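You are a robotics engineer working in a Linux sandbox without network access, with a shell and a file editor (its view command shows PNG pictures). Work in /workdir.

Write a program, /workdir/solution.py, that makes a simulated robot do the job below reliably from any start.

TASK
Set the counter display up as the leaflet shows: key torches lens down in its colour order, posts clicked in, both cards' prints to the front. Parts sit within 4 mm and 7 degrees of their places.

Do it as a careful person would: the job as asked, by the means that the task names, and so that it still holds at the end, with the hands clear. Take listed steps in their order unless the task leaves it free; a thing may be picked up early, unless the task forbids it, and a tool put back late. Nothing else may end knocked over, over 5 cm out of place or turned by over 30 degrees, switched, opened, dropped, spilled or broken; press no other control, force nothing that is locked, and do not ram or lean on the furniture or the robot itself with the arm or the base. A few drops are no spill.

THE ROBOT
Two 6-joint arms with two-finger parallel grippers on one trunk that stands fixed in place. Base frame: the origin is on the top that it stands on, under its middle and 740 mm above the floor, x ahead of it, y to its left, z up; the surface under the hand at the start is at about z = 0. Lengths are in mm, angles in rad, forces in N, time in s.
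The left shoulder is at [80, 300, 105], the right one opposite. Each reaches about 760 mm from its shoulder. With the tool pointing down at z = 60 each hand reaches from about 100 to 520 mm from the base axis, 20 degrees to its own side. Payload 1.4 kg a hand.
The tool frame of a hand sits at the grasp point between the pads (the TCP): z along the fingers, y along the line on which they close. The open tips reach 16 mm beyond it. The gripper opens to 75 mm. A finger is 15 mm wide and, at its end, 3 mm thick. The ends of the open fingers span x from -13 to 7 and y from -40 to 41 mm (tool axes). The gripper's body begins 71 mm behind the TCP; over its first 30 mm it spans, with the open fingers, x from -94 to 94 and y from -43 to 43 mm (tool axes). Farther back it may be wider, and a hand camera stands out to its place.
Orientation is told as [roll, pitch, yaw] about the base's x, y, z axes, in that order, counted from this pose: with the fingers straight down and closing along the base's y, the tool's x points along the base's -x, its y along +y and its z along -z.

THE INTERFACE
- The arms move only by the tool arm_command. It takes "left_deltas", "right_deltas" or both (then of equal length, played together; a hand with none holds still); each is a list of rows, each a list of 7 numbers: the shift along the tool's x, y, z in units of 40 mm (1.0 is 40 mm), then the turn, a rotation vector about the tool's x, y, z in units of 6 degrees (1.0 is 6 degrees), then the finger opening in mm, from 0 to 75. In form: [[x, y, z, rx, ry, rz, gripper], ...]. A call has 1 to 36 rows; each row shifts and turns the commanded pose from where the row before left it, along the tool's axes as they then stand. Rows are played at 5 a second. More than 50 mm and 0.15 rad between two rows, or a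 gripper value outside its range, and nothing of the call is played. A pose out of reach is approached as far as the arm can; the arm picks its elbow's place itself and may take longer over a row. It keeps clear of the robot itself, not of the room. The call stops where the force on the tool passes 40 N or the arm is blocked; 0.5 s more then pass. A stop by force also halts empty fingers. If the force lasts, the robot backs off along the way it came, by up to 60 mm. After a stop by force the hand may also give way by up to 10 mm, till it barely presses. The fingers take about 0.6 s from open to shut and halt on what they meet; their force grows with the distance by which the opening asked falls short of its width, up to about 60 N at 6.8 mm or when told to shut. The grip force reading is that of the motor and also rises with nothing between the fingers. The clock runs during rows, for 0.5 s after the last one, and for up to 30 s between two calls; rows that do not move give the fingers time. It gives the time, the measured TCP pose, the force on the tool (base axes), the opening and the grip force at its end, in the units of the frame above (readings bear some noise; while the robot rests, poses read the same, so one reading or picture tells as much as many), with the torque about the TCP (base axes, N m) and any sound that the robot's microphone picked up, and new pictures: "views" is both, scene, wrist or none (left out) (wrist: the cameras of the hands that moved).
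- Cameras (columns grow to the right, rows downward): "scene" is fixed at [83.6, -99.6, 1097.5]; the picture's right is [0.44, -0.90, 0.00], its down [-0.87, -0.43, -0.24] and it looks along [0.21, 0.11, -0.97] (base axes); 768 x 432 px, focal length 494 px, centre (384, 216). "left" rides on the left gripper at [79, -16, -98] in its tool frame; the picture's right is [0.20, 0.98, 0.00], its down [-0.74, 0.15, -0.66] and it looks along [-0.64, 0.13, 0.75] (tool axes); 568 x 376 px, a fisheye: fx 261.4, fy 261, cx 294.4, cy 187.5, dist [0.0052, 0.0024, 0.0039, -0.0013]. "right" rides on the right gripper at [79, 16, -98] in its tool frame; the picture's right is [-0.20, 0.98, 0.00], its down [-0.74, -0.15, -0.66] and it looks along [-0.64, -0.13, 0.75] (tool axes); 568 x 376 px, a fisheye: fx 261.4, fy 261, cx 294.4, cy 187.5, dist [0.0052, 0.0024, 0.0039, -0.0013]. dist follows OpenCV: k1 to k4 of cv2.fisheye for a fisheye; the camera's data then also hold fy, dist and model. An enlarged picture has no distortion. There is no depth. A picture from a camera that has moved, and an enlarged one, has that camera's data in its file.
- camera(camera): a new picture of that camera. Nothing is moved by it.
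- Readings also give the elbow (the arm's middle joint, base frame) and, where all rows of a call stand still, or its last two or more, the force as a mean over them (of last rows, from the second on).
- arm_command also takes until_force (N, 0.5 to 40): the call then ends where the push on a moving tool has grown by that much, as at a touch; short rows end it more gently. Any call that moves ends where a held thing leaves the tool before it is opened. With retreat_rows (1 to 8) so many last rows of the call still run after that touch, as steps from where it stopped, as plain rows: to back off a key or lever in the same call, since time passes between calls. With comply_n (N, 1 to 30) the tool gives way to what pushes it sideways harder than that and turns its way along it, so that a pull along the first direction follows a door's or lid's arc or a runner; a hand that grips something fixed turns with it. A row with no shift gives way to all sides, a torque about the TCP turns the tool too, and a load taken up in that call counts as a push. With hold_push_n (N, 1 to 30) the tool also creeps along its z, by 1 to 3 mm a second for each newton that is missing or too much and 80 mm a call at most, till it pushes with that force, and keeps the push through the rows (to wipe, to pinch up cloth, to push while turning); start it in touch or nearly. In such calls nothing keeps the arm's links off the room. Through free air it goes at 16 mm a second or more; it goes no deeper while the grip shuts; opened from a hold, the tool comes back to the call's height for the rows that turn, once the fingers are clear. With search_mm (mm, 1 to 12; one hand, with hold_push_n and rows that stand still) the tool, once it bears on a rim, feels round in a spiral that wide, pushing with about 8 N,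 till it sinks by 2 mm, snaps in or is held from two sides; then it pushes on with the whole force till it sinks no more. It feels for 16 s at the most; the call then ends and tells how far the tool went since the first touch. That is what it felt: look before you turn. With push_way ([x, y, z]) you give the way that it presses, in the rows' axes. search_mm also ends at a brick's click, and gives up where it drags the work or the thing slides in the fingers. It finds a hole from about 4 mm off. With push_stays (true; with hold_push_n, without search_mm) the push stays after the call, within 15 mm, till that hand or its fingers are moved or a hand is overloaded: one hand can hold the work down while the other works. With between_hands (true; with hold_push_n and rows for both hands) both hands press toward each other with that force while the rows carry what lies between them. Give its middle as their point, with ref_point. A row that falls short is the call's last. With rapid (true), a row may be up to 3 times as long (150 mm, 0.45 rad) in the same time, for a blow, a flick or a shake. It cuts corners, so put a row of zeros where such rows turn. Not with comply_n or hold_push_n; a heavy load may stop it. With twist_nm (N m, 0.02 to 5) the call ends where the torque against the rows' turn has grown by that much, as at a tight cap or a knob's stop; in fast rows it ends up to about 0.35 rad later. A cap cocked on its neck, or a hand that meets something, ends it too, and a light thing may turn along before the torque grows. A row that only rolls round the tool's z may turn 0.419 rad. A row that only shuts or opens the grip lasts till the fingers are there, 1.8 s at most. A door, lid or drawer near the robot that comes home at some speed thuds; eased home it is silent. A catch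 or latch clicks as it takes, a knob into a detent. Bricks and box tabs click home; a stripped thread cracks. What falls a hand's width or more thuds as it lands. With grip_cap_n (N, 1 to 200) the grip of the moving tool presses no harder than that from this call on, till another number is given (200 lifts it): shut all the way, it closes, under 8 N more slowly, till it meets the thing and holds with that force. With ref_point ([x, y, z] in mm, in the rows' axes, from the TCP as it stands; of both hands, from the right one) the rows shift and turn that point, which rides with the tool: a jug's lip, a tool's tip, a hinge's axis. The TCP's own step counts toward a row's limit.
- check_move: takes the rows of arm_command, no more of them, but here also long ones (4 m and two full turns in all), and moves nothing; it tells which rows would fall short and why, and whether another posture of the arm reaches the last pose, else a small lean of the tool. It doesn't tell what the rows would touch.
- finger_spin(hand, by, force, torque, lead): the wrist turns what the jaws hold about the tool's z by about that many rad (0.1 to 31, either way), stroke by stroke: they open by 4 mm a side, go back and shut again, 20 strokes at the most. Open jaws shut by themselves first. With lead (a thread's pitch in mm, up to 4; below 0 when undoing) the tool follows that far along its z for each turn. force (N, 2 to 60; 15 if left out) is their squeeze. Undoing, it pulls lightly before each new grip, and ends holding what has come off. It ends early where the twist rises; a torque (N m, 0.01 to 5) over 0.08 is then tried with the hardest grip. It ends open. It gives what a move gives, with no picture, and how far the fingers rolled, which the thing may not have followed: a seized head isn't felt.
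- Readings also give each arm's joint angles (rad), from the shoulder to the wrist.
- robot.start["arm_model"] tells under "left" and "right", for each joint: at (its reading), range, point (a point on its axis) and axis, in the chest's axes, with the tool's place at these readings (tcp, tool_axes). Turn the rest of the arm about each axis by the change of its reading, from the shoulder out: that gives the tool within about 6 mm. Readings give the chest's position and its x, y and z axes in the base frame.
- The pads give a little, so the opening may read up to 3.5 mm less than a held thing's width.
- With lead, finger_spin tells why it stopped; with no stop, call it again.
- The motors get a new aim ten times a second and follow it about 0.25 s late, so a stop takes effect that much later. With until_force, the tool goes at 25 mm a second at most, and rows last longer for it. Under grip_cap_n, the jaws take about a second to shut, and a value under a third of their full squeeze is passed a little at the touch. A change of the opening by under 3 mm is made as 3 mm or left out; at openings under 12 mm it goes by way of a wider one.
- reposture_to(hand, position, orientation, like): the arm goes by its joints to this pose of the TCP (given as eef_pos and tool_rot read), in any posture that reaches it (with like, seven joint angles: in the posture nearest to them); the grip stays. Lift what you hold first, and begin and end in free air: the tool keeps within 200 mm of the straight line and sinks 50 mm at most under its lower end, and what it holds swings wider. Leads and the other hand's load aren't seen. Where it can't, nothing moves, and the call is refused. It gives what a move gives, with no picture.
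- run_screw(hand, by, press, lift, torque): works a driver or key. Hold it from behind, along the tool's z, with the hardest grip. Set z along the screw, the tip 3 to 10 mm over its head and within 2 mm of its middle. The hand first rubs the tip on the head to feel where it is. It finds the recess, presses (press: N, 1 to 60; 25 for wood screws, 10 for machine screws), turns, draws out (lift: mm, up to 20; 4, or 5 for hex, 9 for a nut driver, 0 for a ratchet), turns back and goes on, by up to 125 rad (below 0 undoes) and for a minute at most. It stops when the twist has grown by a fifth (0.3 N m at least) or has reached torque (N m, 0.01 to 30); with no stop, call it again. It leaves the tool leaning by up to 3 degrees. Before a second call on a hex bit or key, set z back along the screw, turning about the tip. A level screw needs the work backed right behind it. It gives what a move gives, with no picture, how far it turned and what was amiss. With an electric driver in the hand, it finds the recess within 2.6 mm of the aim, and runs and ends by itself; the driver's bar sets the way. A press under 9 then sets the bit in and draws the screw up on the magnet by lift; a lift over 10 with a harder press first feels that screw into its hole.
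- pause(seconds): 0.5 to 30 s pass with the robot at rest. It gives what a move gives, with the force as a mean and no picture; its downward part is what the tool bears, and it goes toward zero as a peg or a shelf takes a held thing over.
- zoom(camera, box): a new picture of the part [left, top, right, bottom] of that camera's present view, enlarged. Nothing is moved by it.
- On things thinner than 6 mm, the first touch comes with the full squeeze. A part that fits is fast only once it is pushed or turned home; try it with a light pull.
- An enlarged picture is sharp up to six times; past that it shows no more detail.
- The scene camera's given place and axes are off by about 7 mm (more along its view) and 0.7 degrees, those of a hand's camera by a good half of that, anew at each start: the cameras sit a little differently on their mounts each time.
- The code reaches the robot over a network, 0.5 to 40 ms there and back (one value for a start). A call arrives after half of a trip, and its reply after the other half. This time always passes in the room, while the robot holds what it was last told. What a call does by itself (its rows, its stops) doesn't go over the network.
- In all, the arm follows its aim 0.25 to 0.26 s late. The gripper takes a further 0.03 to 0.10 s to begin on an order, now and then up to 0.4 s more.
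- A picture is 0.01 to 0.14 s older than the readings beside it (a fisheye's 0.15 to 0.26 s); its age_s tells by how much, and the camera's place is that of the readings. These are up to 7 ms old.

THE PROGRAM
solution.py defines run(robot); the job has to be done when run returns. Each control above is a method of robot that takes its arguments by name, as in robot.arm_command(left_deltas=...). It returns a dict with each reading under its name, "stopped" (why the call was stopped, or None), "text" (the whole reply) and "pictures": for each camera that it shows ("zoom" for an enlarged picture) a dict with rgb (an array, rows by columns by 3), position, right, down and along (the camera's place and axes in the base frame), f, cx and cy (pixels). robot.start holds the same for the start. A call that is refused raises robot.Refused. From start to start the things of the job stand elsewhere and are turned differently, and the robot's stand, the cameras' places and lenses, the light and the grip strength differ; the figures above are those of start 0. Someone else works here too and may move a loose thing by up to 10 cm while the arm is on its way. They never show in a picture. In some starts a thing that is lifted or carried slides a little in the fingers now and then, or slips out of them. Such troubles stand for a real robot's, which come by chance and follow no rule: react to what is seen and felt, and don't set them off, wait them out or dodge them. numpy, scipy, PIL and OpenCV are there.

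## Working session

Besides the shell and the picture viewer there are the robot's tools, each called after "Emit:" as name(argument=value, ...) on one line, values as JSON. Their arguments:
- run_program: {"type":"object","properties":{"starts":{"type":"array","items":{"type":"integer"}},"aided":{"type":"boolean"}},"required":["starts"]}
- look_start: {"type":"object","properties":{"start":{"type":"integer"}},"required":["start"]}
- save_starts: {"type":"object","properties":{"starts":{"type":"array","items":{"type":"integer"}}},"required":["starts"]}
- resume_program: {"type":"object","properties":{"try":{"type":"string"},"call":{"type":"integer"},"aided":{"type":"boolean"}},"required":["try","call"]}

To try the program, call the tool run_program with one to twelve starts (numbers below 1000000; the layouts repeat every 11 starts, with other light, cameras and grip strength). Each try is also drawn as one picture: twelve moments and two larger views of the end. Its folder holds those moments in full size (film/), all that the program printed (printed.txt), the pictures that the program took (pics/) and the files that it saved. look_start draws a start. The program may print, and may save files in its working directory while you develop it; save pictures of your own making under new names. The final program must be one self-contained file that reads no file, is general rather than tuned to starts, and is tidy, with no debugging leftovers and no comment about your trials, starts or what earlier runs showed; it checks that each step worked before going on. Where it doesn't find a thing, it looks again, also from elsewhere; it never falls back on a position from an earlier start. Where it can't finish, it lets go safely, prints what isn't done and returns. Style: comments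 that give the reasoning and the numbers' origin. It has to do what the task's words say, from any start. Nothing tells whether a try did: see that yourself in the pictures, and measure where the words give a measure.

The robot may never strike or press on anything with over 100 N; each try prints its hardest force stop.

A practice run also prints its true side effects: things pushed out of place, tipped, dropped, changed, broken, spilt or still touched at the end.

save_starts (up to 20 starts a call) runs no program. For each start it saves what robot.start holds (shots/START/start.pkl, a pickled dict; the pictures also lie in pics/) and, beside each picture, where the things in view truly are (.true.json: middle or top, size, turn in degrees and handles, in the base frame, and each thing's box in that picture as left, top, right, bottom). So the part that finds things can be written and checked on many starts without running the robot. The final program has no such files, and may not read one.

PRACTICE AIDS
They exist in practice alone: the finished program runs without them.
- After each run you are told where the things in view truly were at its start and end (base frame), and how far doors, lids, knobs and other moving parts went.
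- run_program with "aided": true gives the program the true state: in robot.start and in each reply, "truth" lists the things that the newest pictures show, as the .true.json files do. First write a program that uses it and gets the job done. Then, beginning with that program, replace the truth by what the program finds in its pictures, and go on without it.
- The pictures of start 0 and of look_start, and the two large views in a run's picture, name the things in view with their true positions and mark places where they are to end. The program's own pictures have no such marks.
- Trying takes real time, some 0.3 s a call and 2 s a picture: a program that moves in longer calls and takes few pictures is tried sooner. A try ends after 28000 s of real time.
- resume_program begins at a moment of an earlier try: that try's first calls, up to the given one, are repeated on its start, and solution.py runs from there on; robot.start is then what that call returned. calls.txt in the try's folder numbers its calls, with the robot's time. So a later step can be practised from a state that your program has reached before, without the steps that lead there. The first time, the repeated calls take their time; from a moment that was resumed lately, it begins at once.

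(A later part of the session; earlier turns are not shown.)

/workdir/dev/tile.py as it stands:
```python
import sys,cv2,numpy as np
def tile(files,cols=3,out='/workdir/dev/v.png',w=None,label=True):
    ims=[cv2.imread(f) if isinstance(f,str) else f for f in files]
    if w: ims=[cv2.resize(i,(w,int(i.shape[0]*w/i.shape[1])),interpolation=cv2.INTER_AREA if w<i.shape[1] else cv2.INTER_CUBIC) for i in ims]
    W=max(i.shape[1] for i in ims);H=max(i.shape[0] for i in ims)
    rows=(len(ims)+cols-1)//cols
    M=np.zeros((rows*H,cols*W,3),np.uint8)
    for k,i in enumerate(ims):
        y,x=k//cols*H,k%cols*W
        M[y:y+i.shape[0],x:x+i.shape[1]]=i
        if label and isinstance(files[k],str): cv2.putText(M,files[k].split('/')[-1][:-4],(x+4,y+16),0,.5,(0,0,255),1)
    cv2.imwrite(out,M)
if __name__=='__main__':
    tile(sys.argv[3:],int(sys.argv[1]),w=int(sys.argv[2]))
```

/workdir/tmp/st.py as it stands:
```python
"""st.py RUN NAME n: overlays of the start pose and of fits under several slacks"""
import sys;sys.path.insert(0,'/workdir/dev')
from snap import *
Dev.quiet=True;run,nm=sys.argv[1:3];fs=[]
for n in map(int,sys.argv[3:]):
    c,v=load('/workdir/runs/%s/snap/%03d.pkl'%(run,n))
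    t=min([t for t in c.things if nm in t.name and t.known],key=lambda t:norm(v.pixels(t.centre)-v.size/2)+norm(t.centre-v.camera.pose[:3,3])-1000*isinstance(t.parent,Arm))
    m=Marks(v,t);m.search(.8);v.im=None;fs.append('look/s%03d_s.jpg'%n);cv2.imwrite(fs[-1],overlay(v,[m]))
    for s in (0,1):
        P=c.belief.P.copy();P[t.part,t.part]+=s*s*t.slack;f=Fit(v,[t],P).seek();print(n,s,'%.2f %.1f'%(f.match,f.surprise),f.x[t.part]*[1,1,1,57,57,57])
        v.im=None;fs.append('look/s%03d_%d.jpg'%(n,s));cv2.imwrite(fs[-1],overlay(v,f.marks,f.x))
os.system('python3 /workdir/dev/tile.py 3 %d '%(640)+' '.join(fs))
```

```bash
cd /workdir; cat src/g_hand.py; cat dev/x_drop.py dev/mkd.py
```

```text
# ----------------------------------------------------------------------------
# Moving a hand
# ----------------------------------------------------------------------------
def pose_in(reply, side):
    T = shift(*reply[side + "_eef_pos"])
    T[:3, :3] = Rotation.from_euler("xyz", reply[side + "_tool_rot"]).as_matrix()
    return T @ POINTING_DOWN


def camera_in(picture):
    T = shift(*picture["position"])
    T[:3, :3] = Rotation.from_matrix(np.array([picture["right"], picture["down"], picture["along"]]).T).as_matrix()
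    return T


def straight(A, B, pace, swing=0.12):
    """Poses from A to B, at most pace mm and swing rad apart."""
    distance, angle = apart(A, B)
    n = int(np.ceil(max(distance / pace, angle / swing, 1)))
    return [between(A, B, (k + 1) / n) for k in range(n)]


def released(width):
    """The opening that lets go: 4 mm a side, less for a card, which has the torches close behind it."""
    return np.minimum(width + np.minimum(width + 2, 8), 75)


class Hand(Arm):
    """An arm with its controls. It keeps the commanded pose, since rows count from there."""

    # A joint comes to rest this far behind its command (rad); measured on stairs of small steps.
    FRICTION = np.array([0.002, 0.0035, 0.002, 0.004, 0.0045, 0.0045])
    # The joints' springs (N m/rad), from the torques read while pressing.
    STIFFNESS = np.array([80, 80, 80, 10, 10, 10])
    # Points whose travel stands for that of the whole hand.
    OUTLIERS = np.array([(0, 0, 0), (90, 0, -100), (-90, 0, -100), (-44, 0, -200)], float)

    def __init__(self, cell, side, start):
        foot = np.add(start["chest position"], start["arm_model"][side]["point"][0])
        super().__init__(cell.belief, side, shift(*foot[:2].round()))
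        self.cell, self.aim, self.ordered = cell, pose_in(start, side), 75.0
        self.droop, self.held_width, self.failures, self.refusals, self.last_seat = np.zeros(6), 0.0, 0, [], None
        # Drawn back and raised, the left arm also turned away from the work.
        self.rest = np.array([0.5 if side == "left" else 0.0, -0.65, 1.8, 1.25, 0, 0])
        self.take(start)

    def take(self, reply):
        self.read(pose_in(reply, self.side))
        self.opening = reply[self.side + "_gripper_width"]

    def bodies(self):
        """What the cameras see of the arm; the fingers come first."""
        fingers = [Fixture(shape, shift(y=side * self.opening / 2), self) for side, shape in zip((1, -1), FINGER_SHAPES)]
        return fingers + [Fixture(shape, np.eye(4), self) for shape in (WRIST_SHAPE, CAMERA_SHAPES[self.side])] + [
            Fixture(shape, self.frames()[k]) for k, shape in LINK_SHAPES.items()]

    def load(self):
        return () if self.held is None else apply(self.held.local, self.held.kind.points)

    def grasp(self):
        """The present hold, told like one of a kind's grasps."""
        return inv(self.held.local), self.held_width, released(self.held_width), 0.0

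    def emptied(self):
        return self.opening < max(self.held_width - 8, 0.4 * self.held_width)

    def command(self, poses, opening=None, **options):
        """Plays poses, given as the motors read them. Returns the last reply."""
        self.ordered = self.ordered if opening is None else float(np.clip(opening, 0, 75))
        for first in range(0, len(poses), 36):
            part = poses[first:first + 36]
            steps = [to_vector(inv(a) @ b) for a, b in zip([self.aim] + part, part)]
            rows = [[*map(float, d[:3] / 40), *map(float, d[3:] / (6 * DEG)), self.ordered] for d in steps]
            reply = self.cell.call("arm_command", **{self.side + "_deltas": rows}, **options)
            short = "out of reach" in reply["text"]
            if short:
                self.refusals.append(joint_angles(inv(self.home) @ part[-1]))
            # After a stop, a row that fell short or a call that feels its way, the command is where the tool is.
            gave = reply["stopped"] or short or "hold_push_n" in options
            self.aim = self.reading(self.q) if gave else part[-1]
            if self.held is not None and self.emptied():
                raise Trouble(f"the {self.held.name} has left the {self.side} hand")
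            if short or (reply["stopped"] and "until_force" not in options):
                raise Trouble(f"the {self.side} arm stopped short: {reply['stopped'] or 'out of reach'}")
        return reply

    def jaws(self, opening, squeeze=200):
        """Opens to that width, or shuts with that force."""
        self.command([self.aim] * 2, opening, grip_cap_n=squeeze)

    def aim_at(self, pose):
        """The command under which the tool comes to rest at this true pose, and the posture there."""
        q = self.posture(pose)
        if leeway(q) < -0.02:
            raise NoWay(f"the {self.side} arm cannot reach a pose")
        lead = self.droop + self.FRICTION * np.tanh((q - self.q) / 0.004)
        return self.reading(np.clip(q + lead, LOWEST, HIGHEST)), q

    def glide(self, pose, pace=20.0, free=True, **options):
        """Goes straight to a true pose. In free air, what it misses by goes into the next aim."""
        aim, q = self.aim_at(pose)
        reply = self.command(straight(self.aim, aim, pace), **options)
        if free:
            self.droop = np.clip(self.droop + 0.6 * (q - self.q), -0.06, 0.06)
        return reply

    def pressing(self, q, point, force):
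        """The command under which the hand, in the postures q, presses straight down at a point: each joint is
        told just so far beyond. A command that merely lay lower would also push sideways, enough to tip the display."""
        levers = [np.cross(T[..., :3, joint[1]], point - T[..., :3, 3])[..., 2] for T, joint in zip(self.frames_at(q), JOINTS)]
        return q - force * np.stack(levers, -1) / 1000 / self.STIFFNESS

    def strength(self, q, point):
        """The hardest such push (N). The robot takes an arm for blocked that is some 140 mm or 0.5 rad behind its command."""
        forces = np.arange(2, 47, 4)
        aims = np.array([self.pressing(q, point, force) for force in forces])
        lag = inv(self.reading(q)) @ self.reading(aims)
        able = (norm(lag[..., :3, 3], axis=-1) < 135) & (np.trace(lag, axis1=-2, axis2=-1) > 2 + 2 * np.cos(0.5)) & (leeway(aims) > -0.03)
        return forces[np.maximum(able.cumprod(0).sum(0) - 1, 0)]

    def press(self, q, point, force):
        aim = self.reading(np.clip(self.pressing(q, point, force) + self.droop, LOWEST, HIGHEST))
        self.command(straight(self.aim, aim, 8) + [aim] * 2)

    def trace(self, postures):
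        """Goes slowly through postures that lie close together."""
        poses = [self.aim]
        for pose in self.reading(np.clip(postures + self.droop, LOWEST, HIGHEST)):
            poses += straight(poses[-1], pose, 15, 0.08)
        self.command(poses[1:])

    def settle(self, pose, near, point=(0, 0, 0), axis=Z, tries=5):
        """Goes to a pose till a point of the tool is that near to its place, and twice as near across an axis."""
        for _ in range(tries):
            miss = apply(self.pose, point) - apply(pose, point)
            along = miss @ axis
            if norm(miss - along * axis) < near and abs(along) < 2 * near and apart(self.pose, pose)[1] < 0.015 * near:
                return
            self.glide(pose)

    def strides(self, a, b):
        """How far the hand goes (mm) between postures."""
        points = [apply(joint_frames(q)[6], self.OUTLIERS) for q in (a, b)]
        return norm(points[0] - points[1], axis=-1).max(-1)

    def route(self, goal, obstacles, opening, margin=18.0):
        """Postures from here to the goal that keep the margin: the shortest way over a net of trial postures."""
        ends, load = np.array([self.q, goal]), self.load()
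        at_ends = self.clearance(ends, obstacles, opening, load=load)

        def spare(q):
            # Close to an end the way needs little more room than the end itself has.
            needed = np.min([0.8 * min(gap, 1.25 * gap) - 1 + 0.2 * self.strides(q, end) for gap, end in zip(at_ends, ends)], 0)
            return np.minimum(self.clearance(q, obstacles, opening, load=load) - np.minimum(needed, margin),
                              leeway(q) - min(leeway(ends).min() - 0.01, 0.03))

        def leg(a, b):
            return np.linspace(a, b, 3 + int(np.abs(b - a) @ (500, 500, 400, 250, 200, 100) / 20))

        if spare(leg(*ends)).min() > 0:
            return ends
        random, tools = self.cell.random, self.frames_at(ends)[6]
        raised = [moved(T, way * d) for T in tools for way in (Z, -T[:3, 2]) for d in (15, 35, 60, 100, 150)]
        raised = self.posture(np.array(raised))
        for count in (40, 100, 250):
            along = np.clip(random.uniform(-0.3, 1.3, (6 * count, 1)), 0, 1)
            nodes = ends[0] + along * (goal - ends[0]) + random.normal(size=(6 * count, 6)) * random.uniform(0.05, 0.6, (6 * count, 1))
            nodes = np.vstack([raised, nodes])
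            nodes = nodes[leeway(nodes) > 0.02]
            nodes = np.vstack([ends, nodes[spare(nodes) > 0][:count]])
            lengths = norm((nodes[:, None] - nodes) * (1, 1, 1, 0.7, 0.7, 0.4), axis=2) + 0.05
            clear = set()
            for _ in range(4 * count):
                total, before = dijkstra(lengths, indices=0, return_predecessors=True)
                if not np.isfinite(total[1]):
                    break
                way = [1]
                while way[0]:
                    way.insert(0, before[way[0]])
                for a, b in zip(way, way[1:]):
                    if (a, b) not in clear and spare(leg(nodes[a], nodes[b])).min() <= 0:
                        lengths[a, b] = lengths[b, a] = np.inf
                        break
                    clear.add((a, b))
                else:
                    return nodes[way]
        raise NoWay(f"no free way for the {self.side} arm")

    def make_room(self, postures, opening):
        """Parks the other arm if it is idle and in the way of these postures."""
        other = self.cell.other(self)
        if other.held is None and np.abs(other.q - other.rest).max() > 0.1:
            if self.clearance(postures, Obstacles(other.blocks(), -np.inf), opening, load=self.load()).min() < 30:
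                other.park()

    def travel(self, goal, opening=None):
        """Goes to a posture round all that is known, more slowly where there is little room."""
        widest = max(opening or 0, self.opening)
        if goal is not self.rest:
            self.make_room(np.linspace(self.q, goal, 20), widest)
        obstacles = self.cell.obstacles(self, transit=True)
        way, poses = self.route(goal, obstacles, widest), []
        for a, b in zip(way, way[1:]):
            q = np.linspace(a, b, 60)
            tools = self.reading(q)
            pace = np.clip(self.clearance(q[1:], obstacles, widest, load=self.load()) + 10, 15, 45)
            swing = Rotation.from_matrix(np.swapaxes(tools[1:, :3, :3], 1, 2) @ tools[:-1, :3, :3]).magnitude()
            rows = np.maximum.reduce([self.strides(q[1:], q[:-1]) / pace, swing / 0.13, np.full(59, np.abs(b - a).max() / 59 / 0.16)])
            rows = np.r_[0, np.cumsum(rows)] + 1e-9 * np.arange(60)
            # Half a row at each end of a leg eases the start and keeps the late arm from cutting the corner.
            at = np.linspace(0, rows[-1], 2 * int(np.ceil(rows[-1])) + 1)
            t = np.interp(np.r_[at[1::2], rows[-1]], rows, np.linspace(0, 1, 60))
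            poses += list(self.reading(a + t[:, None] * (b - a)))
        self.command(straight(self.aim, poses[0], 20) + poses[1:], opening)
        self.droop = np.clip(goal - self.q - self.FRICTION * np.tanh((goal - way[-2]) / 0.004), -0.06, 0.06) * 0.7

    def park(self):
        self.travel(self.rest)

    def rise(self):
        """From the start straight up over the posts' height; the wrist gets that high only when it leans."""
        self.glide(shift(*self.pose[:2, 3], 210) @ turn(z=self.q[0]) @ turn(y=-20 * DEG) @ POINTING_DOWN)

    def way_out(self, tool, opening):
        """The freest straight way (a vector) on which the open fingers come to a grasp or leave it."""
        self.make_room(self.posture(tool[None]), opening)
        obstacles, back = self.cell.obstacles(self), tool[:3, :3] @ FINGER_BACK
        # Straight back or up is best; else any way will do that keeps the fingers in their planes.
        ways = [back, Z, -tool[:3, 2], unit(Z - tool[:3, 2])] + [(tool @ turn(y=a * DEG))[:3, 2] for a in range(0, 360, 30)]
        options = []
        for (k, way), length in itertools.product(enumerate(ways), (28, 50)):
            q = self.posture(moved(tool, np.outer(np.linspace(0.15, 1, 7), way * length)))
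            spare = leeway(q).min()
            if spare > min(0.01, leeway(self.posture(tool))):
                gaps = self.clearance(q, obstacles, opening, True)
                worth = min(gaps.min(), 3) * 2 + min(gaps[-1], 10) / 2 + min(gaps[-1], 25) / 8 + min(spare, 0.1) * 30 + length / 25
                options.append((worth - 1.5 * (k > 3), way * length))
        worth, way = max(options, key=lambda option: option[0], default=(-np.inf, None))
        if worth < -20:
            raise NoWay(f"the {self.side} arm has no way in or out")
        return way

    def back_out(self):
        """Draws the open fingers back, farther if they are still beside something."""
        for _ in range(3):
            self.glide(moved(self.pose, self.way_out(self.pose, self.opening)), pace=10)
            if self.clearance(self.q[None], self.cell.obstacles(self), self.opening, True)[0] > 6:
                return
# drops injected in practice
class Drop: rng=None;done=set();left=None
_cmd=Hand.command
def _command(s,poses,opening=None,**o):
    if Drop.left is not None and s.held is not None and opening is None and not o:
        if Drop.left+2<=len(poses):
            k=Drop.left;Drop.left=None;t=s.held
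            steps=[to_vector(inv(a)@b) for a,b in zip([s.aim]+poses,poses[:k+2])]
            rows=[[*map(float,d[:3]/40),*map(float,d[3:]/(6*DEG)),0. if i<k else min(75.,s.held_width+5)] for i,d in enumerate(steps)]
            s.cell.call('arm_command',**{s.side+'_deltas':rows});s.aim=poses[k+1]
            note('DROP',t.name,brief(t.pose))
            _cmd(s,[s.aim]*2,0)
            note('DROP did not leave');return _cmd(s,poses[k+2:] or [s.aim],0)
        Drop.left=max(0,Drop.left-len(poses))
    return _cmd(s,poses,opening,**o)
Hand.command=_command
_grip=Worker.grip
def _grip2(s,hand,thing,grasp):
    _grip(s,hand,thing,grasp)
    if thing.name in DROPS and thing not in Drop.done and Drop.rng.random()<CHANCE:
        Drop.left=int(Drop.rng.integers(2,20))
    Drop.done.add(thing)
Worker.grip=_grip2
_x_run=run
def _work(s):
    Drop.rng=np.random.default_rng(int(abs(s.robot.start['pictures']['scene']['position'][0])*1000)+int(time.time()))
    s.survey();s.read_leaflet();s.place_base()
    for k in STAGES:
        try: s.fill(*s.places[k])
        except Trouble as e:
            print('GAVE UP',e);dump();s.withdraw()
            if k in(0,1,10,11): break
    s.return_rack()
Job.work=_work
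"""python3 dev/mkd.py STAGES DROPS CHANCE: the practice build with injected drops"""
import sys,subprocess
subprocess.run(['python3','/workdir/dev/mk.py',sys.argv[1]])
open('/workdir/solution.py','a').write('\nDROPS=%r\nCHANCE=%s\n'%(sys.argv[2].split(','),sys.argv[3])+open('/workdir/dev/x_drop.py').read())
```

```bash
cd /workdir; cat src/e_fit.py; cat dev/sum.py
```

```text
# ----------------------------------------------------------------------------
# Fitting shapes to the edges in pictures
# ----------------------------------------------------------------------------
NAMES = list(COLOURS)
LOG_COLOURS = np.log(np.array(list(COLOURS.values())) + 12.0)
# The share of a thing's edges that has to be met in a picture. Where it truly is, 0.8 or more are as a rule;
# where it is not, under 0.5, and under 0.3 of a smooth thing's.
GOOD_MATCH = 0.6


class Fixture:
    """A shape that is fast on a frame, or in the room."""

    def __init__(self, shape, local, parent=None):
        self.shape, self.local, self.parent = shape, local, parent

    @property
    def pose(self):
        return self.local if self.parent is None else self.parent.pose @ self.local

    def twists(self):
        return self.parent.twists()


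class Eye:
    """A pinhole camera: its frame (z along the view), its focal length and centre in pixels."""

    def __init__(self, camera, f, centre):
        self.camera, self.f, self.centre = camera, f, centre

    def pixels(self, points):
        c = apply(inv(self.camera.pose), points)
        return c[..., :2] / np.maximum(c[..., 2:], 1.0) * self.f + self.centre

    def rays(self, pixels):
        xy = (np.asarray(pixels, float) - self.centre) / self.f
        return np.concatenate([xy, np.ones_like(xy[..., :1])], -1) @ self.camera.pose[:3, :3].T

    def on_level(self, pixels, z):
        eye, rays = self.camera.pose[:3, 3], self.rays(pixels)
        return eye + rays * (z - eye[2]) / np.minimum(rays[..., 2:], -1e-6)

    def cast(self, pixels, things):
        """What the model shows at these pixels: depth, thing (-1 for the table), normal and colour."""
        C, rays = self.camera.pose, self.rays(pixels)
        depth = np.minimum(-C[2, 3] / np.minimum(rays[:, 2], -1e-6), 1e4) + 3
        owner, colour, normal = np.full(len(rays), -1), np.zeros(len(rays), int), np.tile(Z, (len(rays), 1))
        for i, thing in enumerate(things):
            T, shape = thing.pose, thing.shape
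            seen = apply(inv(C) @ T, shape.corners)
            # A camera does not see its own housing.
            if seen[:, 2].max() < 1 or norm(seen, axis=1).min() < 30:
                continue
            uv = seen[:, :2] / np.maximum(seen[:, 2:], 0.01) * self.f + self.centre
            near = np.flatnonzero(((pixels >= uv.min(0)) & (pixels <= uv.max(0))).all(1))
            if not len(near):
                continue
            low, high = np.minimum.reduceat(uv, shape.first), np.maximum.reduceat(uv, shape.first)
            u, v = pixels[near].T
            within = (u >= low[:, :1]) & (u <= high[:, :1]) & (v >= low[:, 1:]) & (v <= high[:, 1:])
            eye, local = apply(inv(T), C[:3, 3]), rays[near] @ T[:3, :3]
            for p in np.flatnonzero(within.any(1)):
                piece, k = shape.pieces[p], np.flatnonzero(within[p])
                slope = local[k] @ piece.planes[:, :3].T + 1e-12
                t = -(piece.planes[:, :3] @ eye + piece.planes[:, 3]) / slope
                enters = np.where(slope < 0, t, -np.inf)
                first, k = enters.max(1), near[k]
                hit = (first < np.where(slope > 0, t, np.inf).min(1)) & (first > 0) & (first < depth[k])
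                k = k[hit]
                depth[k], owner[k], colour[k] = first[hit], i, NAMES.index(piece.colour)
                normal[k] = piece.planes[enters[hit].argmax(1), :3] @ T[:3, :3].T
        return depth, owner, normal, colour


class View(Eye):
    """An enlarged picture, which has no distortion, and all that may show in it."""

    def __init__(self, picture, camera, scene, tint=0.0):
        # The centre is told from the picture's corner, pixels are counted from their middle.
        super().__init__(camera, picture["f"], np.array([picture["cx"], picture["cy"]]) - 0.5)
        self.rgb, self.scene, self.tint, self.anchored = picture["rgb"], scene, tint, False
        self.size = np.array(self.rgb.shape[1::-1])
        # In logarithms an edge on the dark base counts as much as one on a white step.
        self.log = np.log(cv2.GaussianBlur(self.rgb.astype(np.float32), (0, 0), 0.7) + 12)

    def holds(self, pixels, margin=0):
        return ((pixels >= margin) & (pixels <= self.size - 1 - margin)).all(-1)

    def sample(self, pixels):
        p = pixels.astype(np.float32)
        return cv2.remap(self.log, p[..., 0], p[..., 1], cv2.INTER_LINEAR, borderMode=cv2.BORDER_REPLICATE)


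class Marks:
    """Points on the edges of a thing that a view should show, with the contrast expected across each."""

    def __init__(self, view, thing, outline=False, count=300):
        self.view, self.thing = view, thing
        shape, T = thing.shape, thing.pose
        facing = shape.faces[..., :3] @ apply(inv(T), view.camera.pose[:3, 3]) + shape.faces[..., 3] > 0
        sharp = (shape.faces[:, 0, :3] * shape.faces[:, 1, :3]).sum(1) < np.cos(24 * DEG)
        edges = shape.edges[(facing[:, 0] != facing[:, 1]) | (facing[:, 0] & sharp)]
        ends = view.pixels(apply(T, shape.corners))[edges]
        length = np.minimum(norm(ends[:, 1] - ends[:, 0], axis=1), 2000)
        along = np.cumsum(length)
        at = np.arange(1.0, length.sum(), max(2.0, length.sum() / (20 * count)))
        k = np.searchsorted(along, at)
        edges, t = edges[k], ((along[k] - at) / length[k])[:, None]
        across = unit(ends[k, 1] - ends[k, 0])[:, ::-1] * [1, -1]
        points = shape.corners[edges[:, 0]] * t + shape.corners[edges[:, 1]] * (1 - t)
        depth = apply(inv(view.camera.pose) @ T, points)[:, 2]
        uv = view.pixels(apply(T, points))
        k = np.flatnonzero(view.holds(uv, 4) & (depth > 20))
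        k = k[::max(1, len(k) // (3 * count))]
        # An edge shows where the two rays beside it meet different surfaces and nothing lies before it.
        scene = [thing] + [other for other in view.scene if other is not thing]
        beside = np.vstack([uv[k] - 0.4 * across[k], uv[k] + 0.4 * across[k]])
        (d0, d1), (o0, o1), (n0, n1), (c0, c1) = (np.split(a, 2) for a in view.cast(beside, scene))
        limit = depth[k] * (1 - 3 / view.f) - 0.4
        shows = ((d0 > limit) & ((d1 > limit) & (o0 == 0) | (o1 == 0))) | ((d1 > limit) & (o0 == 0))
        crease = ((n0 * n1).sum(1) < np.cos(24 * DEG)) & (not (outline or shape.smooth))
        # A face that is seen at under 7 degrees shows a gloss, not its colours.
        rays = unit(view.rays(uv[k]))
        g0, g1 = (np.abs((n * rays).sum(1)) < 0.12 for n in (n0, n1))
        keep = np.flatnonzero(shows & ((c0 != c1) | crease) & ~(g0 & g1))
        keep = keep[::max(1, round(len(keep) / count))]
        # Light comes from above: an upright face is about two thirds as bright as a level one.
        contrast, k = (LOG_COLOURS[c1] - LOG_COLOURS[c0] + 0.4 * (n1[:, 2:] - n0[:, 2:]))[keep], k[keep]
        # Shadows upset the brightness, so it is left aside where the hue changes enough.
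        brightness = contrast.mean(1, keepdims=True)
        hue = contrast - brightness
        self.contrast = hue + brightness / (1 + (norm(hue, axis=1, keepdims=True) / 0.35) ** 4)
        # A weak contrast, like that of white and the table, may turn round in the hand's shadow.
        self.signed = (norm(hue, axis=1) > 0.3) | (norm(self.contrast, axis=1) > 0.6)
        # So may any edge of a crease or a gloss, and the outline of a smooth thing, which mirrors what lies behind it.
        self.faint = ((c0 == c1) | g0 | g1)[keep, None] | (shape.smooth and not outline)
        self.points, self.across, self.scale = points[k], across[k], depth[k] / view.f
        self.target, self.weight = uv[k], np.zeros(len(k))
        # Points that alone fix some motion, like the few on a post's end, have more say than those on a long edge.
        size = norm(np.ptp(shape.box, axis=0)) / 2
        J = self.misses()[1] * self.scale[:, None] @ twist_map(T @ shift(*shape.centre)) / np.repeat([1, size], 3)
        leverage = (J @ inv(J.T @ J + np.eye(6)) * J).sum(1)
        self.say = 0.4 + 0.6 * len(k) * leverage / (leverage.sum() + 1e-9)

    def __len__(self):
        return len(self.points)

    def search(self, reach):
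        """Finds the picture's edge for each point, within reach (mm) across the model's edge."""
        view = self.view
        uv = view.pixels(apply(self.thing.pose, self.points))
        reach = np.clip(reach / self.scale, 2.0, 90)[:, None]
        steps = np.arange(-np.ceil(reach.max()) - 2, np.ceil(reach.max()) + 2.1, 0.5)
        line = uv[:, None] + steps[:, None] * self.across[:, None]
        side = self.across[:, None, ::-1] * [1, -1]
        profile = sum(view.sample(line + s * side) for s in (-1.5, 0, 1.5)) / 3
        rise, steps = profile[:, 4:] - profile[:, :-4], steps[2:-2]
        expected = norm(self.contrast, axis=1, keepdims=True)
        strength = np.where(self.signed[:, None], (rise * unit(self.contrast)[:, None]).sum(2), norm(rise, axis=2))
        strength = np.maximum(strength, 0.5 * self.faint * norm(rise, axis=2))
        # Contrast beyond what is expected earns nothing, so a foreign edge nearby does not win by it.
        score = np.minimum(strength, 0.5 * np.maximum(expected, 0.4)) * np.exp(-(steps / reach) ** 2)
        peak = (strength >= np.roll(strength, 1, 1)) & (strength > np.roll(strength, -1, 1))
        score *= peak & (np.abs(steps) <= reach) & view.holds(line[:, 2:-2], 1)
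        best, i = np.clip(score.argmax(1), 1, len(steps) - 2), np.arange(len(uv))
        a, b, c = strength[i, best - 1], strength[i, best], strength[i, best + 1]
        offset = steps[best] + np.clip(0.25 * (c - a) / np.maximum(2 * b - a - c, 1e-6), -0.3, 0.3)
        self.target = uv + offset[:, None] * self.across
        grain = np.minimum(3 / np.exp(profile[i, best + 2].mean(1)), 0.04)
        self.weight = (score[i, best] > 0) * np.clip((b - grain - 0.08 * (expected * ~self.faint)[:, 0]) / (2 * grain), 0, 1)

    def projection(self):
        """The points' pixels, and how those move with a twist of the thing (points x 2 x 6)."""
        C, points = self.view.camera.pose, apply(self.thing.pose, self.points)
        c = apply(inv(C), points)
        xy = c[:, :2] / c[:, 2:]
        g = (C[:3, :2].T - xy[:, :, None] * C[:3, 2]) * self.view.f / c[:, 2:, None]
        return xy * self.view.f + self.view.centre, np.concatenate([g, np.cross(points[:, None], g)], 2)

    def misses(self):
        uv, J = self.projection()
        return ((uv - self.target) * self.across).sum(1), (J * self.across[:, :, None]).sum(1)

    def equations(self, width):
        """The normal equations for the twist; points more than width (mm) off their edge count little."""
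        miss, J = self.misses()
        w = self.weight / (1 + (miss / (0.4 + width / self.scale)) ** 2) ** 2
        # A point is good to half a pixel and 0.25 mm, but neighbours err alike: all count as 25 at the most.
        w *= np.minimum(1, 25 * self.say / len(self)) / (0.25 + (0.25 / self.scale) ** 2)
        return J.T @ (J * w[:, None]), J.T @ (w * miss)

    def agreement(self):
        """For each point: does it lie on an edge of the picture?"""
        return (self.weight > 0.3) & (np.abs(self.misses()[0]) < 0.8 + (0.7 if self.thing.shape.smooth else 0.4) / self.scale)


class Fit:
    """The belief's errors that bring some things onto a view's edges. The belief takes them only on accept."""

    def __init__(self, view, things, covariance):
        self.view, self.things, self.P = view, things, covariance
        self.belief = view.camera.belief
        self.start = self.x = self.belief.x.copy()
        self.marks, self.match, self.surprise = [], 0.0, 0.0

    def mark(self, outline, count):
        self.marks = [m for m in (Marks(self.view, thing, outline, count) for thing in self.things) if len(m) > 5]
        # A part in its seat, beside others of its colour, may show little but its creases.
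        if outline and sum(map(len, self.marks)) < 30:
            return self.mark(False, count)
        if self.marks:
            self.A = np.vstack([m.thing.twists() - self.view.camera.twists() for m in self.marks])
        return bool(self.marks)

    def gathered(self, name):
        return np.concatenate([getattr(m, name) for m in self.marks])

    def update(self, P):
        """The Kalman step from the start, under the covariance P: new errors, new covariance's loss, gain."""
        PA = P @ self.A.T
        S = self.A @ PA
        K = inv(np.eye(len(S)) + self.H @ S)
        return self.start + PA @ (K @ self.pull), (PA, K), self.pull @ S @ K @ self.pull

    def refine(self, x, reaches, count=300):
        """Wide searches use only edges between colours, which cannot be mistaken for a rib beside them."""
        self.belief.x, self.match = x.copy(), 0.0
        for reach in reaches:
            if not self.mark(reach > 1.6, count):
                break
            for widths in ((0.6, 0.3), (0.3, 0.2)):
                for m in self.marks:
                    m.search(reach)
                for width in widths:
                    H, g = zip(*[m.equations(width * reach) for m in self.marks])
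                    self.H = block_diag(*H)
                    self.pull = self.H @ self.A @ (self.belief.x - self.start) - np.concatenate(g)
                    self.belief.x, (_, K), _ = self.update(self.P)
        else:
            hits = np.concatenate([m.agreement() for m in self.marks])
            across, say = self.gathered("across"), self.gathered("say")
            # A long part that has slid along itself still meets its long edges, so the worst direction counts.
            missed = np.linalg.eigvals(inv(across.T @ across + 5 * np.eye(2)) @ across[~hits].T @ across[~hits]).real.max()
            self.match = min(say @ hits / (len(hits) + 6), 1.1 - missed)
            self.surprise = (K @ self.pull) @ self.A @ (self.belief.x - self.start)
        self.x, self.belief.x = self.belief.x, self.start.copy()
        return self.worth

    @property
    def worth(self):
        return self.match - 0.004 * self.surprise

    def seek(self, tries=4):
        """Tries a grid over what the covariance allows, and refines the best few of its points."""
        if not self.mark(True, 120):
            return self
        uv, J = zip(*[m.projection() for m in self.marks])
        uv, scale = np.vstack(uv), self.gathered("scale")
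        root = np.linalg.cholesky(self.P + np.diag(1e-6 * np.diag(self.P) + 1e-14))
        J = np.concatenate([j @ a for j, a in zip(J, np.split(self.A @ root, len(J)))])
        # Only a few mixtures of the errors move the picture much; the grid runs along those.
        _, size, modes = np.linalg.svd((J * scale[:, None, None]).reshape(-1, len(root)), full_matrices=False)
        size, modes = np.maximum(size[:6] / np.sqrt(len(uv)), 1e-6), modes[:6]
        pitch = max(1.5, 1.5 * np.median(scale))
        while np.prod(2 * np.floor(2.6 * size / pitch) + 1) > 20000:
            pitch *= 1.1
        grid = np.array(list(itertools.product(*[np.arange(-(2.6 * s // pitch), 2.6 * s // pitch + 1) * pitch / s for s in size])))
        grid, J = grid[norm(grid, axis=1) < 3], J @ modes.T
        less = max(1.0, 0.4 * pitch / np.median(scale))
        small = cv2.resize(self.view.log, None, fx=1 / less, fy=1 / less, interpolation=cv2.INTER_AREA)
        slope = np.concatenate(np.gradient(cv2.GaussianBlur(small, (0, 0), 1.5), axis=(1, 0)), 2) * 1.5 * np.sqrt(2 * np.pi)
        slope = np.pad(slope, ((1, 1), (1, 1), (0, 0)))
        contrast, across, say, signed = map(self.gathered, ("contrast", "across", "say", "signed"))
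        want = contrast / np.maximum(0.6 * (contrast ** 2).sum(1, keepdims=True), 0.05)
        want = (across[:, :, None] * want[:, None]).reshape(-1, 6).astype(np.float32)
        score = -0.004 * (grid ** 2).sum(1)
        for part in np.array_split(np.arange(len(grid)), 1 + len(grid) // 1000):
            at = ((uv + np.tensordot(grid[part], J, (1, 2)) + 0.5) / less + 1).astype(int)
            seen = slope[at[..., 1].clip(0, len(slope) - 1), at[..., 0].clip(0, slope.shape[1] - 1)]
            met = np.einsum("gpc,pc->gp", seen, want)
            score[part] += np.where(signed, met, np.abs(met)).clip(-0.3, 1) @ say / len(say)
        reaches = [r for r in (2 * pitch, pitch) if r > 2.5] + [2.5, 1.5, 0.8]
        best = (self.refine(self.start, reaches, 150), self.x)
        for _ in range(tries):
            if best[0] > 0.88 or not np.isfinite(score.max()):
                break
            step = grid[score.argmax()]
            score[norm((grid - step) * size, axis=1) < 2.1 * pitch] = -np.inf
            worth = self.refine(self.start + root @ (step @ modes), reaches, 150)
            if worth > best[0]:
                best = (worth, self.x)
        self.refine(best[1], (1.2, 0.7))
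        return self

    def accept(self, trust=1.0):
        """Keeps the result. Things are taken to have stayed put unless the picture speaks against it."""
        belief, self.H, self.pull = self.belief, trust * self.H, trust * self.pull
        stayed = self.update(self.P)[2] - self.update(belief.P)[2] < 16
        P = belief.P if stayed else self.P
        belief.x, (PA, K), _ = self.update(P)
        P = P - PA @ K @ self.H @ PA.T
        belief.P = (P + P.T) / 2
        return stayed
"""python3 dev/sum.py RUN [STARTS...]: what went amiss in each try"""
import sys,glob,re,os
run=sys.argv[1];want=sys.argv[2:]
for d in sorted(glob.glob('/workdir/runs/%s_start*'%run),key=lambda d:int(d.split('start')[-1])):
    k=d.split('start')[-1]
    if want and k not in want: continue
    if not os.path.exists(d+'/log.txt'): print(k,'no log');continue
    L=open(d+'/log.txt').read().split('\n')
    plans=[l for l in L if ' PLAN ' in l]
    steps={s:sum(' %s cost'%s in l for l in plans) for s in('take','set in','hand over','lay down')}
    print('== start',k,'layout',int(k)%11,[l for l in L if l.startswith('[')][-1].split(']')[0]+']',steps,'unseen',sum('UNSEEN' in l for l in L),'clear',sum('> clear_away' in l for l in L))
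    for l in L:
        if 'SAY' in l or 'lower False' in l or '> lose' in l or 'Traceback' in l or ('>>' in l and 'click' not in l and 'snap' not in l) or re.search(r'< (survey|read_leaflet|complete|return_rack|place_base)',l): print('   ',l[:190])
```

```bash
cd /workdir; grep -n -A28 "DROP post" runs/031_start58/log.txt | cut -c1-170 | head -90
```

```text
144:[54 c92 246s] DROP post (417 -452 43 | 0 -1 -90)
145-[54 c93 247s] < set_in TROUBLE the post has left the right hand
146-[54 c93 247s] SAY the post has left the right hand; trying again
147-[54 c93 247s] > lose post
148-[61 c103 269s]   fit left base match 0.84 surprise 2 n 359 moved 5.4/0.3
149-[61 c103 270s]   fit left base match 0.87 surprise 1 n 361 moved 5.6/0.2
150-[62 c104 271s]   fit left yellow torch match 0.95 surprise 1 n 279 moved 1.0/0.1
151-[67 c111 286s]   fit right yellow torch match 0.97 surprise 1 n 251 moved 2.6/0.2
152-[68 c112 287s]   fit right purple torch match 0.96 surprise 0 n 246 moved 0.7/0.1
153-[70 c114 294s]   rec right post [  69. -207.   78.] False  
154-[71 c116 299s]   fit right base match 0.86 surprise 1 n 252 moved 1.9/0.3
155-[72 c117 300s]   fit right low step match 0.90 surprise 1 n 242 moved 1.9/0.2
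156-[75 c120 309s]   rec scene post [637. 136.  78.] False  
157-[78 c124 315s]   fit right yellow torch match 0.94 surprise 1 n 240 moved 2.3/0.3
158-[79 c125 316s]   fit right green torch match 0.98 surprise 0 n 423 moved 0.5/0.0
159-[81 c127 323s]   rec right post [459. 800.   9.] False  
160-[82 c128 329s]   rec right post [281. 604.   7.] False  
161-[83 c130 335s]   fit left base match 0.47 surprise 8 n 375 moved 12.9/1.4
162-[83 c130 335s]   fit left base match 0.79 surprise 18 n 365 moved 18.4/2.5
163-[83 c130 337s]   fit left base match 0.81 surprise 4 n 371 moved 18.9/2.6
164-[84 c131 338s]   fit left purple torch match 0.96 surprise 2 n 421 moved 3.8/0.1
165-[86 c133 346s]   rec left post [ 396. -744.   78.] False  
166-[88 c136 355s]   rec scene post [637. 135.  78.] False  
167-[91 c140 363s]   fit right base match 0.74 surprise 12 n 252 moved 8.4/1.1
168-[91 c140 364s]   fit right base match 0.85 surprise 5 n 259 moved 11.2/1.0
169-[92 c141 367s]   fit right rack+++ match 0.84 surprise 3 n 1226 moved 4.0/0.5
170-[92 c141 370s]   fit right rack+++ match 0.85 surprise 2 n 1226 moved 4.0/0.5
171-[94 c144 378s]   fit left rack+++ match 0.77 surprise 18 n 1413 moved 17.5/2.0
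172-[94 c144 381s]   fit left rack+++ match 0.72 surprise 8 n 1468 moved 17.7/1.7
```

```bash
cd /workdir; grep -n -B14 -A24 "DROP post" runs/031_start63/log.txt | cut -c1-170 | head -70; cat dev/st.py dev/snap.py
```

```text
198-[80 c140 392s]   fit left post match 0.93 surprise 0 n 328 moved 0.4/0.1
199-[81 c141 393s]   fit right base match 0.90 surprise 1 n 221 moved 0.8/0.2
200-[81 c141 393s]   fit right post match 0.96 surprise 1 n 283 moved 0.3/0.1
201-[81 c141 393s] STATE 141
202-[81 c141 393s] DONE post miss 0.0 0.0 vs truth [-8.1 -3.1 -0.5] yaw -0.0 tilt 0
203-[81 c141 393s] PLAN post right take cost 0.1 at (323 -472 6 | -0 -0 -114) (0 -5 144 | 180 24 -90)
204-[81 c141 393s] > take right post
205-[81 c141 393s] > grip right post
206-[82 c143 396s]   fit right rack+++ match 0.92 surprise 5 n 1098 moved 3.0/0.4
207-[82 c144 397s]     glide right (309 -467 173 | 180 24 156) miss [0.7 0.3 0.7] 0.2 F [-0.7, 1.8, -0.4] open 34.3
208-[83 c145 399s]   fit right rack+ match 0.91 surprise 2 n 493 moved 1.1/0.2
209-[83 c145 399s]   fit right post match 0.90 surprise 0 n 265 moved 0.0/0.0
210-[83 c146 400s]     glide right (318 -471 150 | 180 24 156) miss [-0.9 -0.   0.1] 0.2 F [0.0, -0.5, 0.5] open 34.3
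211-[83 c147 400s]     glide right (318 -471 150 | 180 24 156) miss [-0.4  0.1 -1. ] 0.3 F [1.3, -0.7, 0.7] open 34.3
212:[83 c149 402s] DROP post (322 -475 33 | 0 -0 -114)
213-[83 c150 404s] DROP did not leave
214-[83 c151 405s]     glide right (317 -472 183 | 180 24 156) miss [-1.2 -0.5 -1.6] 0.4 F [-2.4, 3.2, -3.7] open 15.8
215-[84 c152 406s]   fit right post match 0.46 surprise 4 n 292 moved 5.3/1.7
216-[84 c152 407s]   fit right post match 0.80 surprise 5 n 281 moved 6.2/1.2
217-[84 c152 407s]   fit right post match 0.88 surprise 8 n 302 moved 23.1/5.7
218-[84 c152 407s] STATE 152
219-[84 c152 407s] PLAN post right set in cost 1.3 at (328 -475 17 | 5 1 -117) 
220-[84 c152 407s] > set_in right
221-[84 c153 409s]   >> arm_command stopped in row 4 (right hand): the held thing left the tool; the commanded pose is now the measured one ['stopped in row 4 (right hand
222-[84 c153 409s] < set_in TROUBLE the post has left the right hand
223-[84 c153 409s] SAY the post has left the right hand; trying again
224-[84 c153 409s] > lose post
225-[87 c157 421s]   rec scene post [210. 800.   9.] False  
226-[88 c158 425s]   rec scene post [   7. -281.   78.] False  
227-[90 c160 428s]   rec scene post [225. 796.   7.] False  
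228-[93 c164 436s]   rec scene post [   7. -280.   77.] False  
229-[95 c166 439s]   rec scene post [646. 497.  78.] False  
230-[96 c168 444s]   fit right tall step match 0.94 surprise 0 n 386 moved 0.6/0.3
231-[97 c169 445s]   fit right low step match 0.90 surprise 0 n 433 moved 0.2/0.0
232-[100 c173 453s]   rec scene post [  13. -276.   78.] False  
233-[102 c175 459s]   rec scene post [   8. -281.   78.] False  
234-[104 c177 464s]   rec scene post [659. 507.  78.] False  
235-[105 c179 470s]   fit left base+ match 0.90 surprise 0 n 559 moved 1.1/0.2
236-[106 c180 471s]   fit left rack++ match 0.77 surprise 1 n 956 moved 1.2/0.2
"""load a saved state of a practice run"""
import sys,os;sys.path.insert(0,'/workdir/dev')
import libh as L
from libh import *
from fake import Fake
def state(run,name):
    d='/workdir/runs/%s'%run
    return L.restore(Fake(d+'/start.pkl',L),'%s/state/%s.pkl'%(d,name))
"""load a snapshot of the belief with its picture"""
import sys,os,re,pickle;sys.path.insert(0,'/workdir/dev')
import libh as L
from libh import *
from fake import Fake
def kinds(): 
    K={}
    for v in list(vars(L).values())+list(L.TORCHES.values()):
        if isinstance(v,L.Kind): K[v.name]=v
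    return K
def load(path):
    d=pickle.load(open(path,'rb'));run=os.path.dirname(os.path.dirname(os.path.abspath(path)))
    f=run+'/start.pkl'
    if not os.path.exists(f): f='/workdir/shots/%s/start.pkl'%run.split('start')[-1]
    r=Fake(f,L);c=Cell(r);K=kinds();Dev.cell=c;Dev.truth=d['truth']
    for name,found,home,slack,parent in d['things']:
        t=c.add(K[name]);t.found,t.home,t.slack=found,home,slack
    for t,(*_,parent) in zip(c.things,d['things']): t.parent=c.hands[parent] if isinstance(parent,str) else None if parent is None else c.things[parent]
    if len(d['x'])<len(c.belief.x):
        keep=np.r_[0:c.left.lens.part.start,c.right.lens.part.stop:len(c.belief.x)];x=c.belief.x.copy();P=c.belief.P.copy();x[keep]=d['x'];P[np.ix_(keep,keep)]=d['P'];d['x'],d['P']=x,P
    c.belief.x,c.belief.P=d['x'],d['P'];c.scene_camera.home=d['scene'];c.side_wall=d['wall'];c.far_left=d.get('far_left');c.tints=d.get('tints',{})
    for k,(q,lev,op,cam,aim,held) in d['hands'].items():
        h=c.hands[k];h.q,h.levers,h.opening,h.camera.home,h.aim=q,lev,op,cam,aim;h.held=None if held is None else c.things[held]
        r.T[k]=h.reading(q);r.g[k]=op
    pic=dict(d['picture'],rgb=cv2.imdecode(d['png'],1));Dev.picture=pic;Dev.cam=d['cam']
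    return c,View(pic,c.scene_camera if d['cam']=='scene' else c.hands[d['cam']].lens,c.bodies(),c.tints.get(d['cam'],0.))
def true_pose(name,k=0):
    t=[t for t in Dev.truth if t['name']==name][k];return shift(*t['centre'][:2],t['foot_top_z'][0])@turn(z=t['yaw']*DEG)
```

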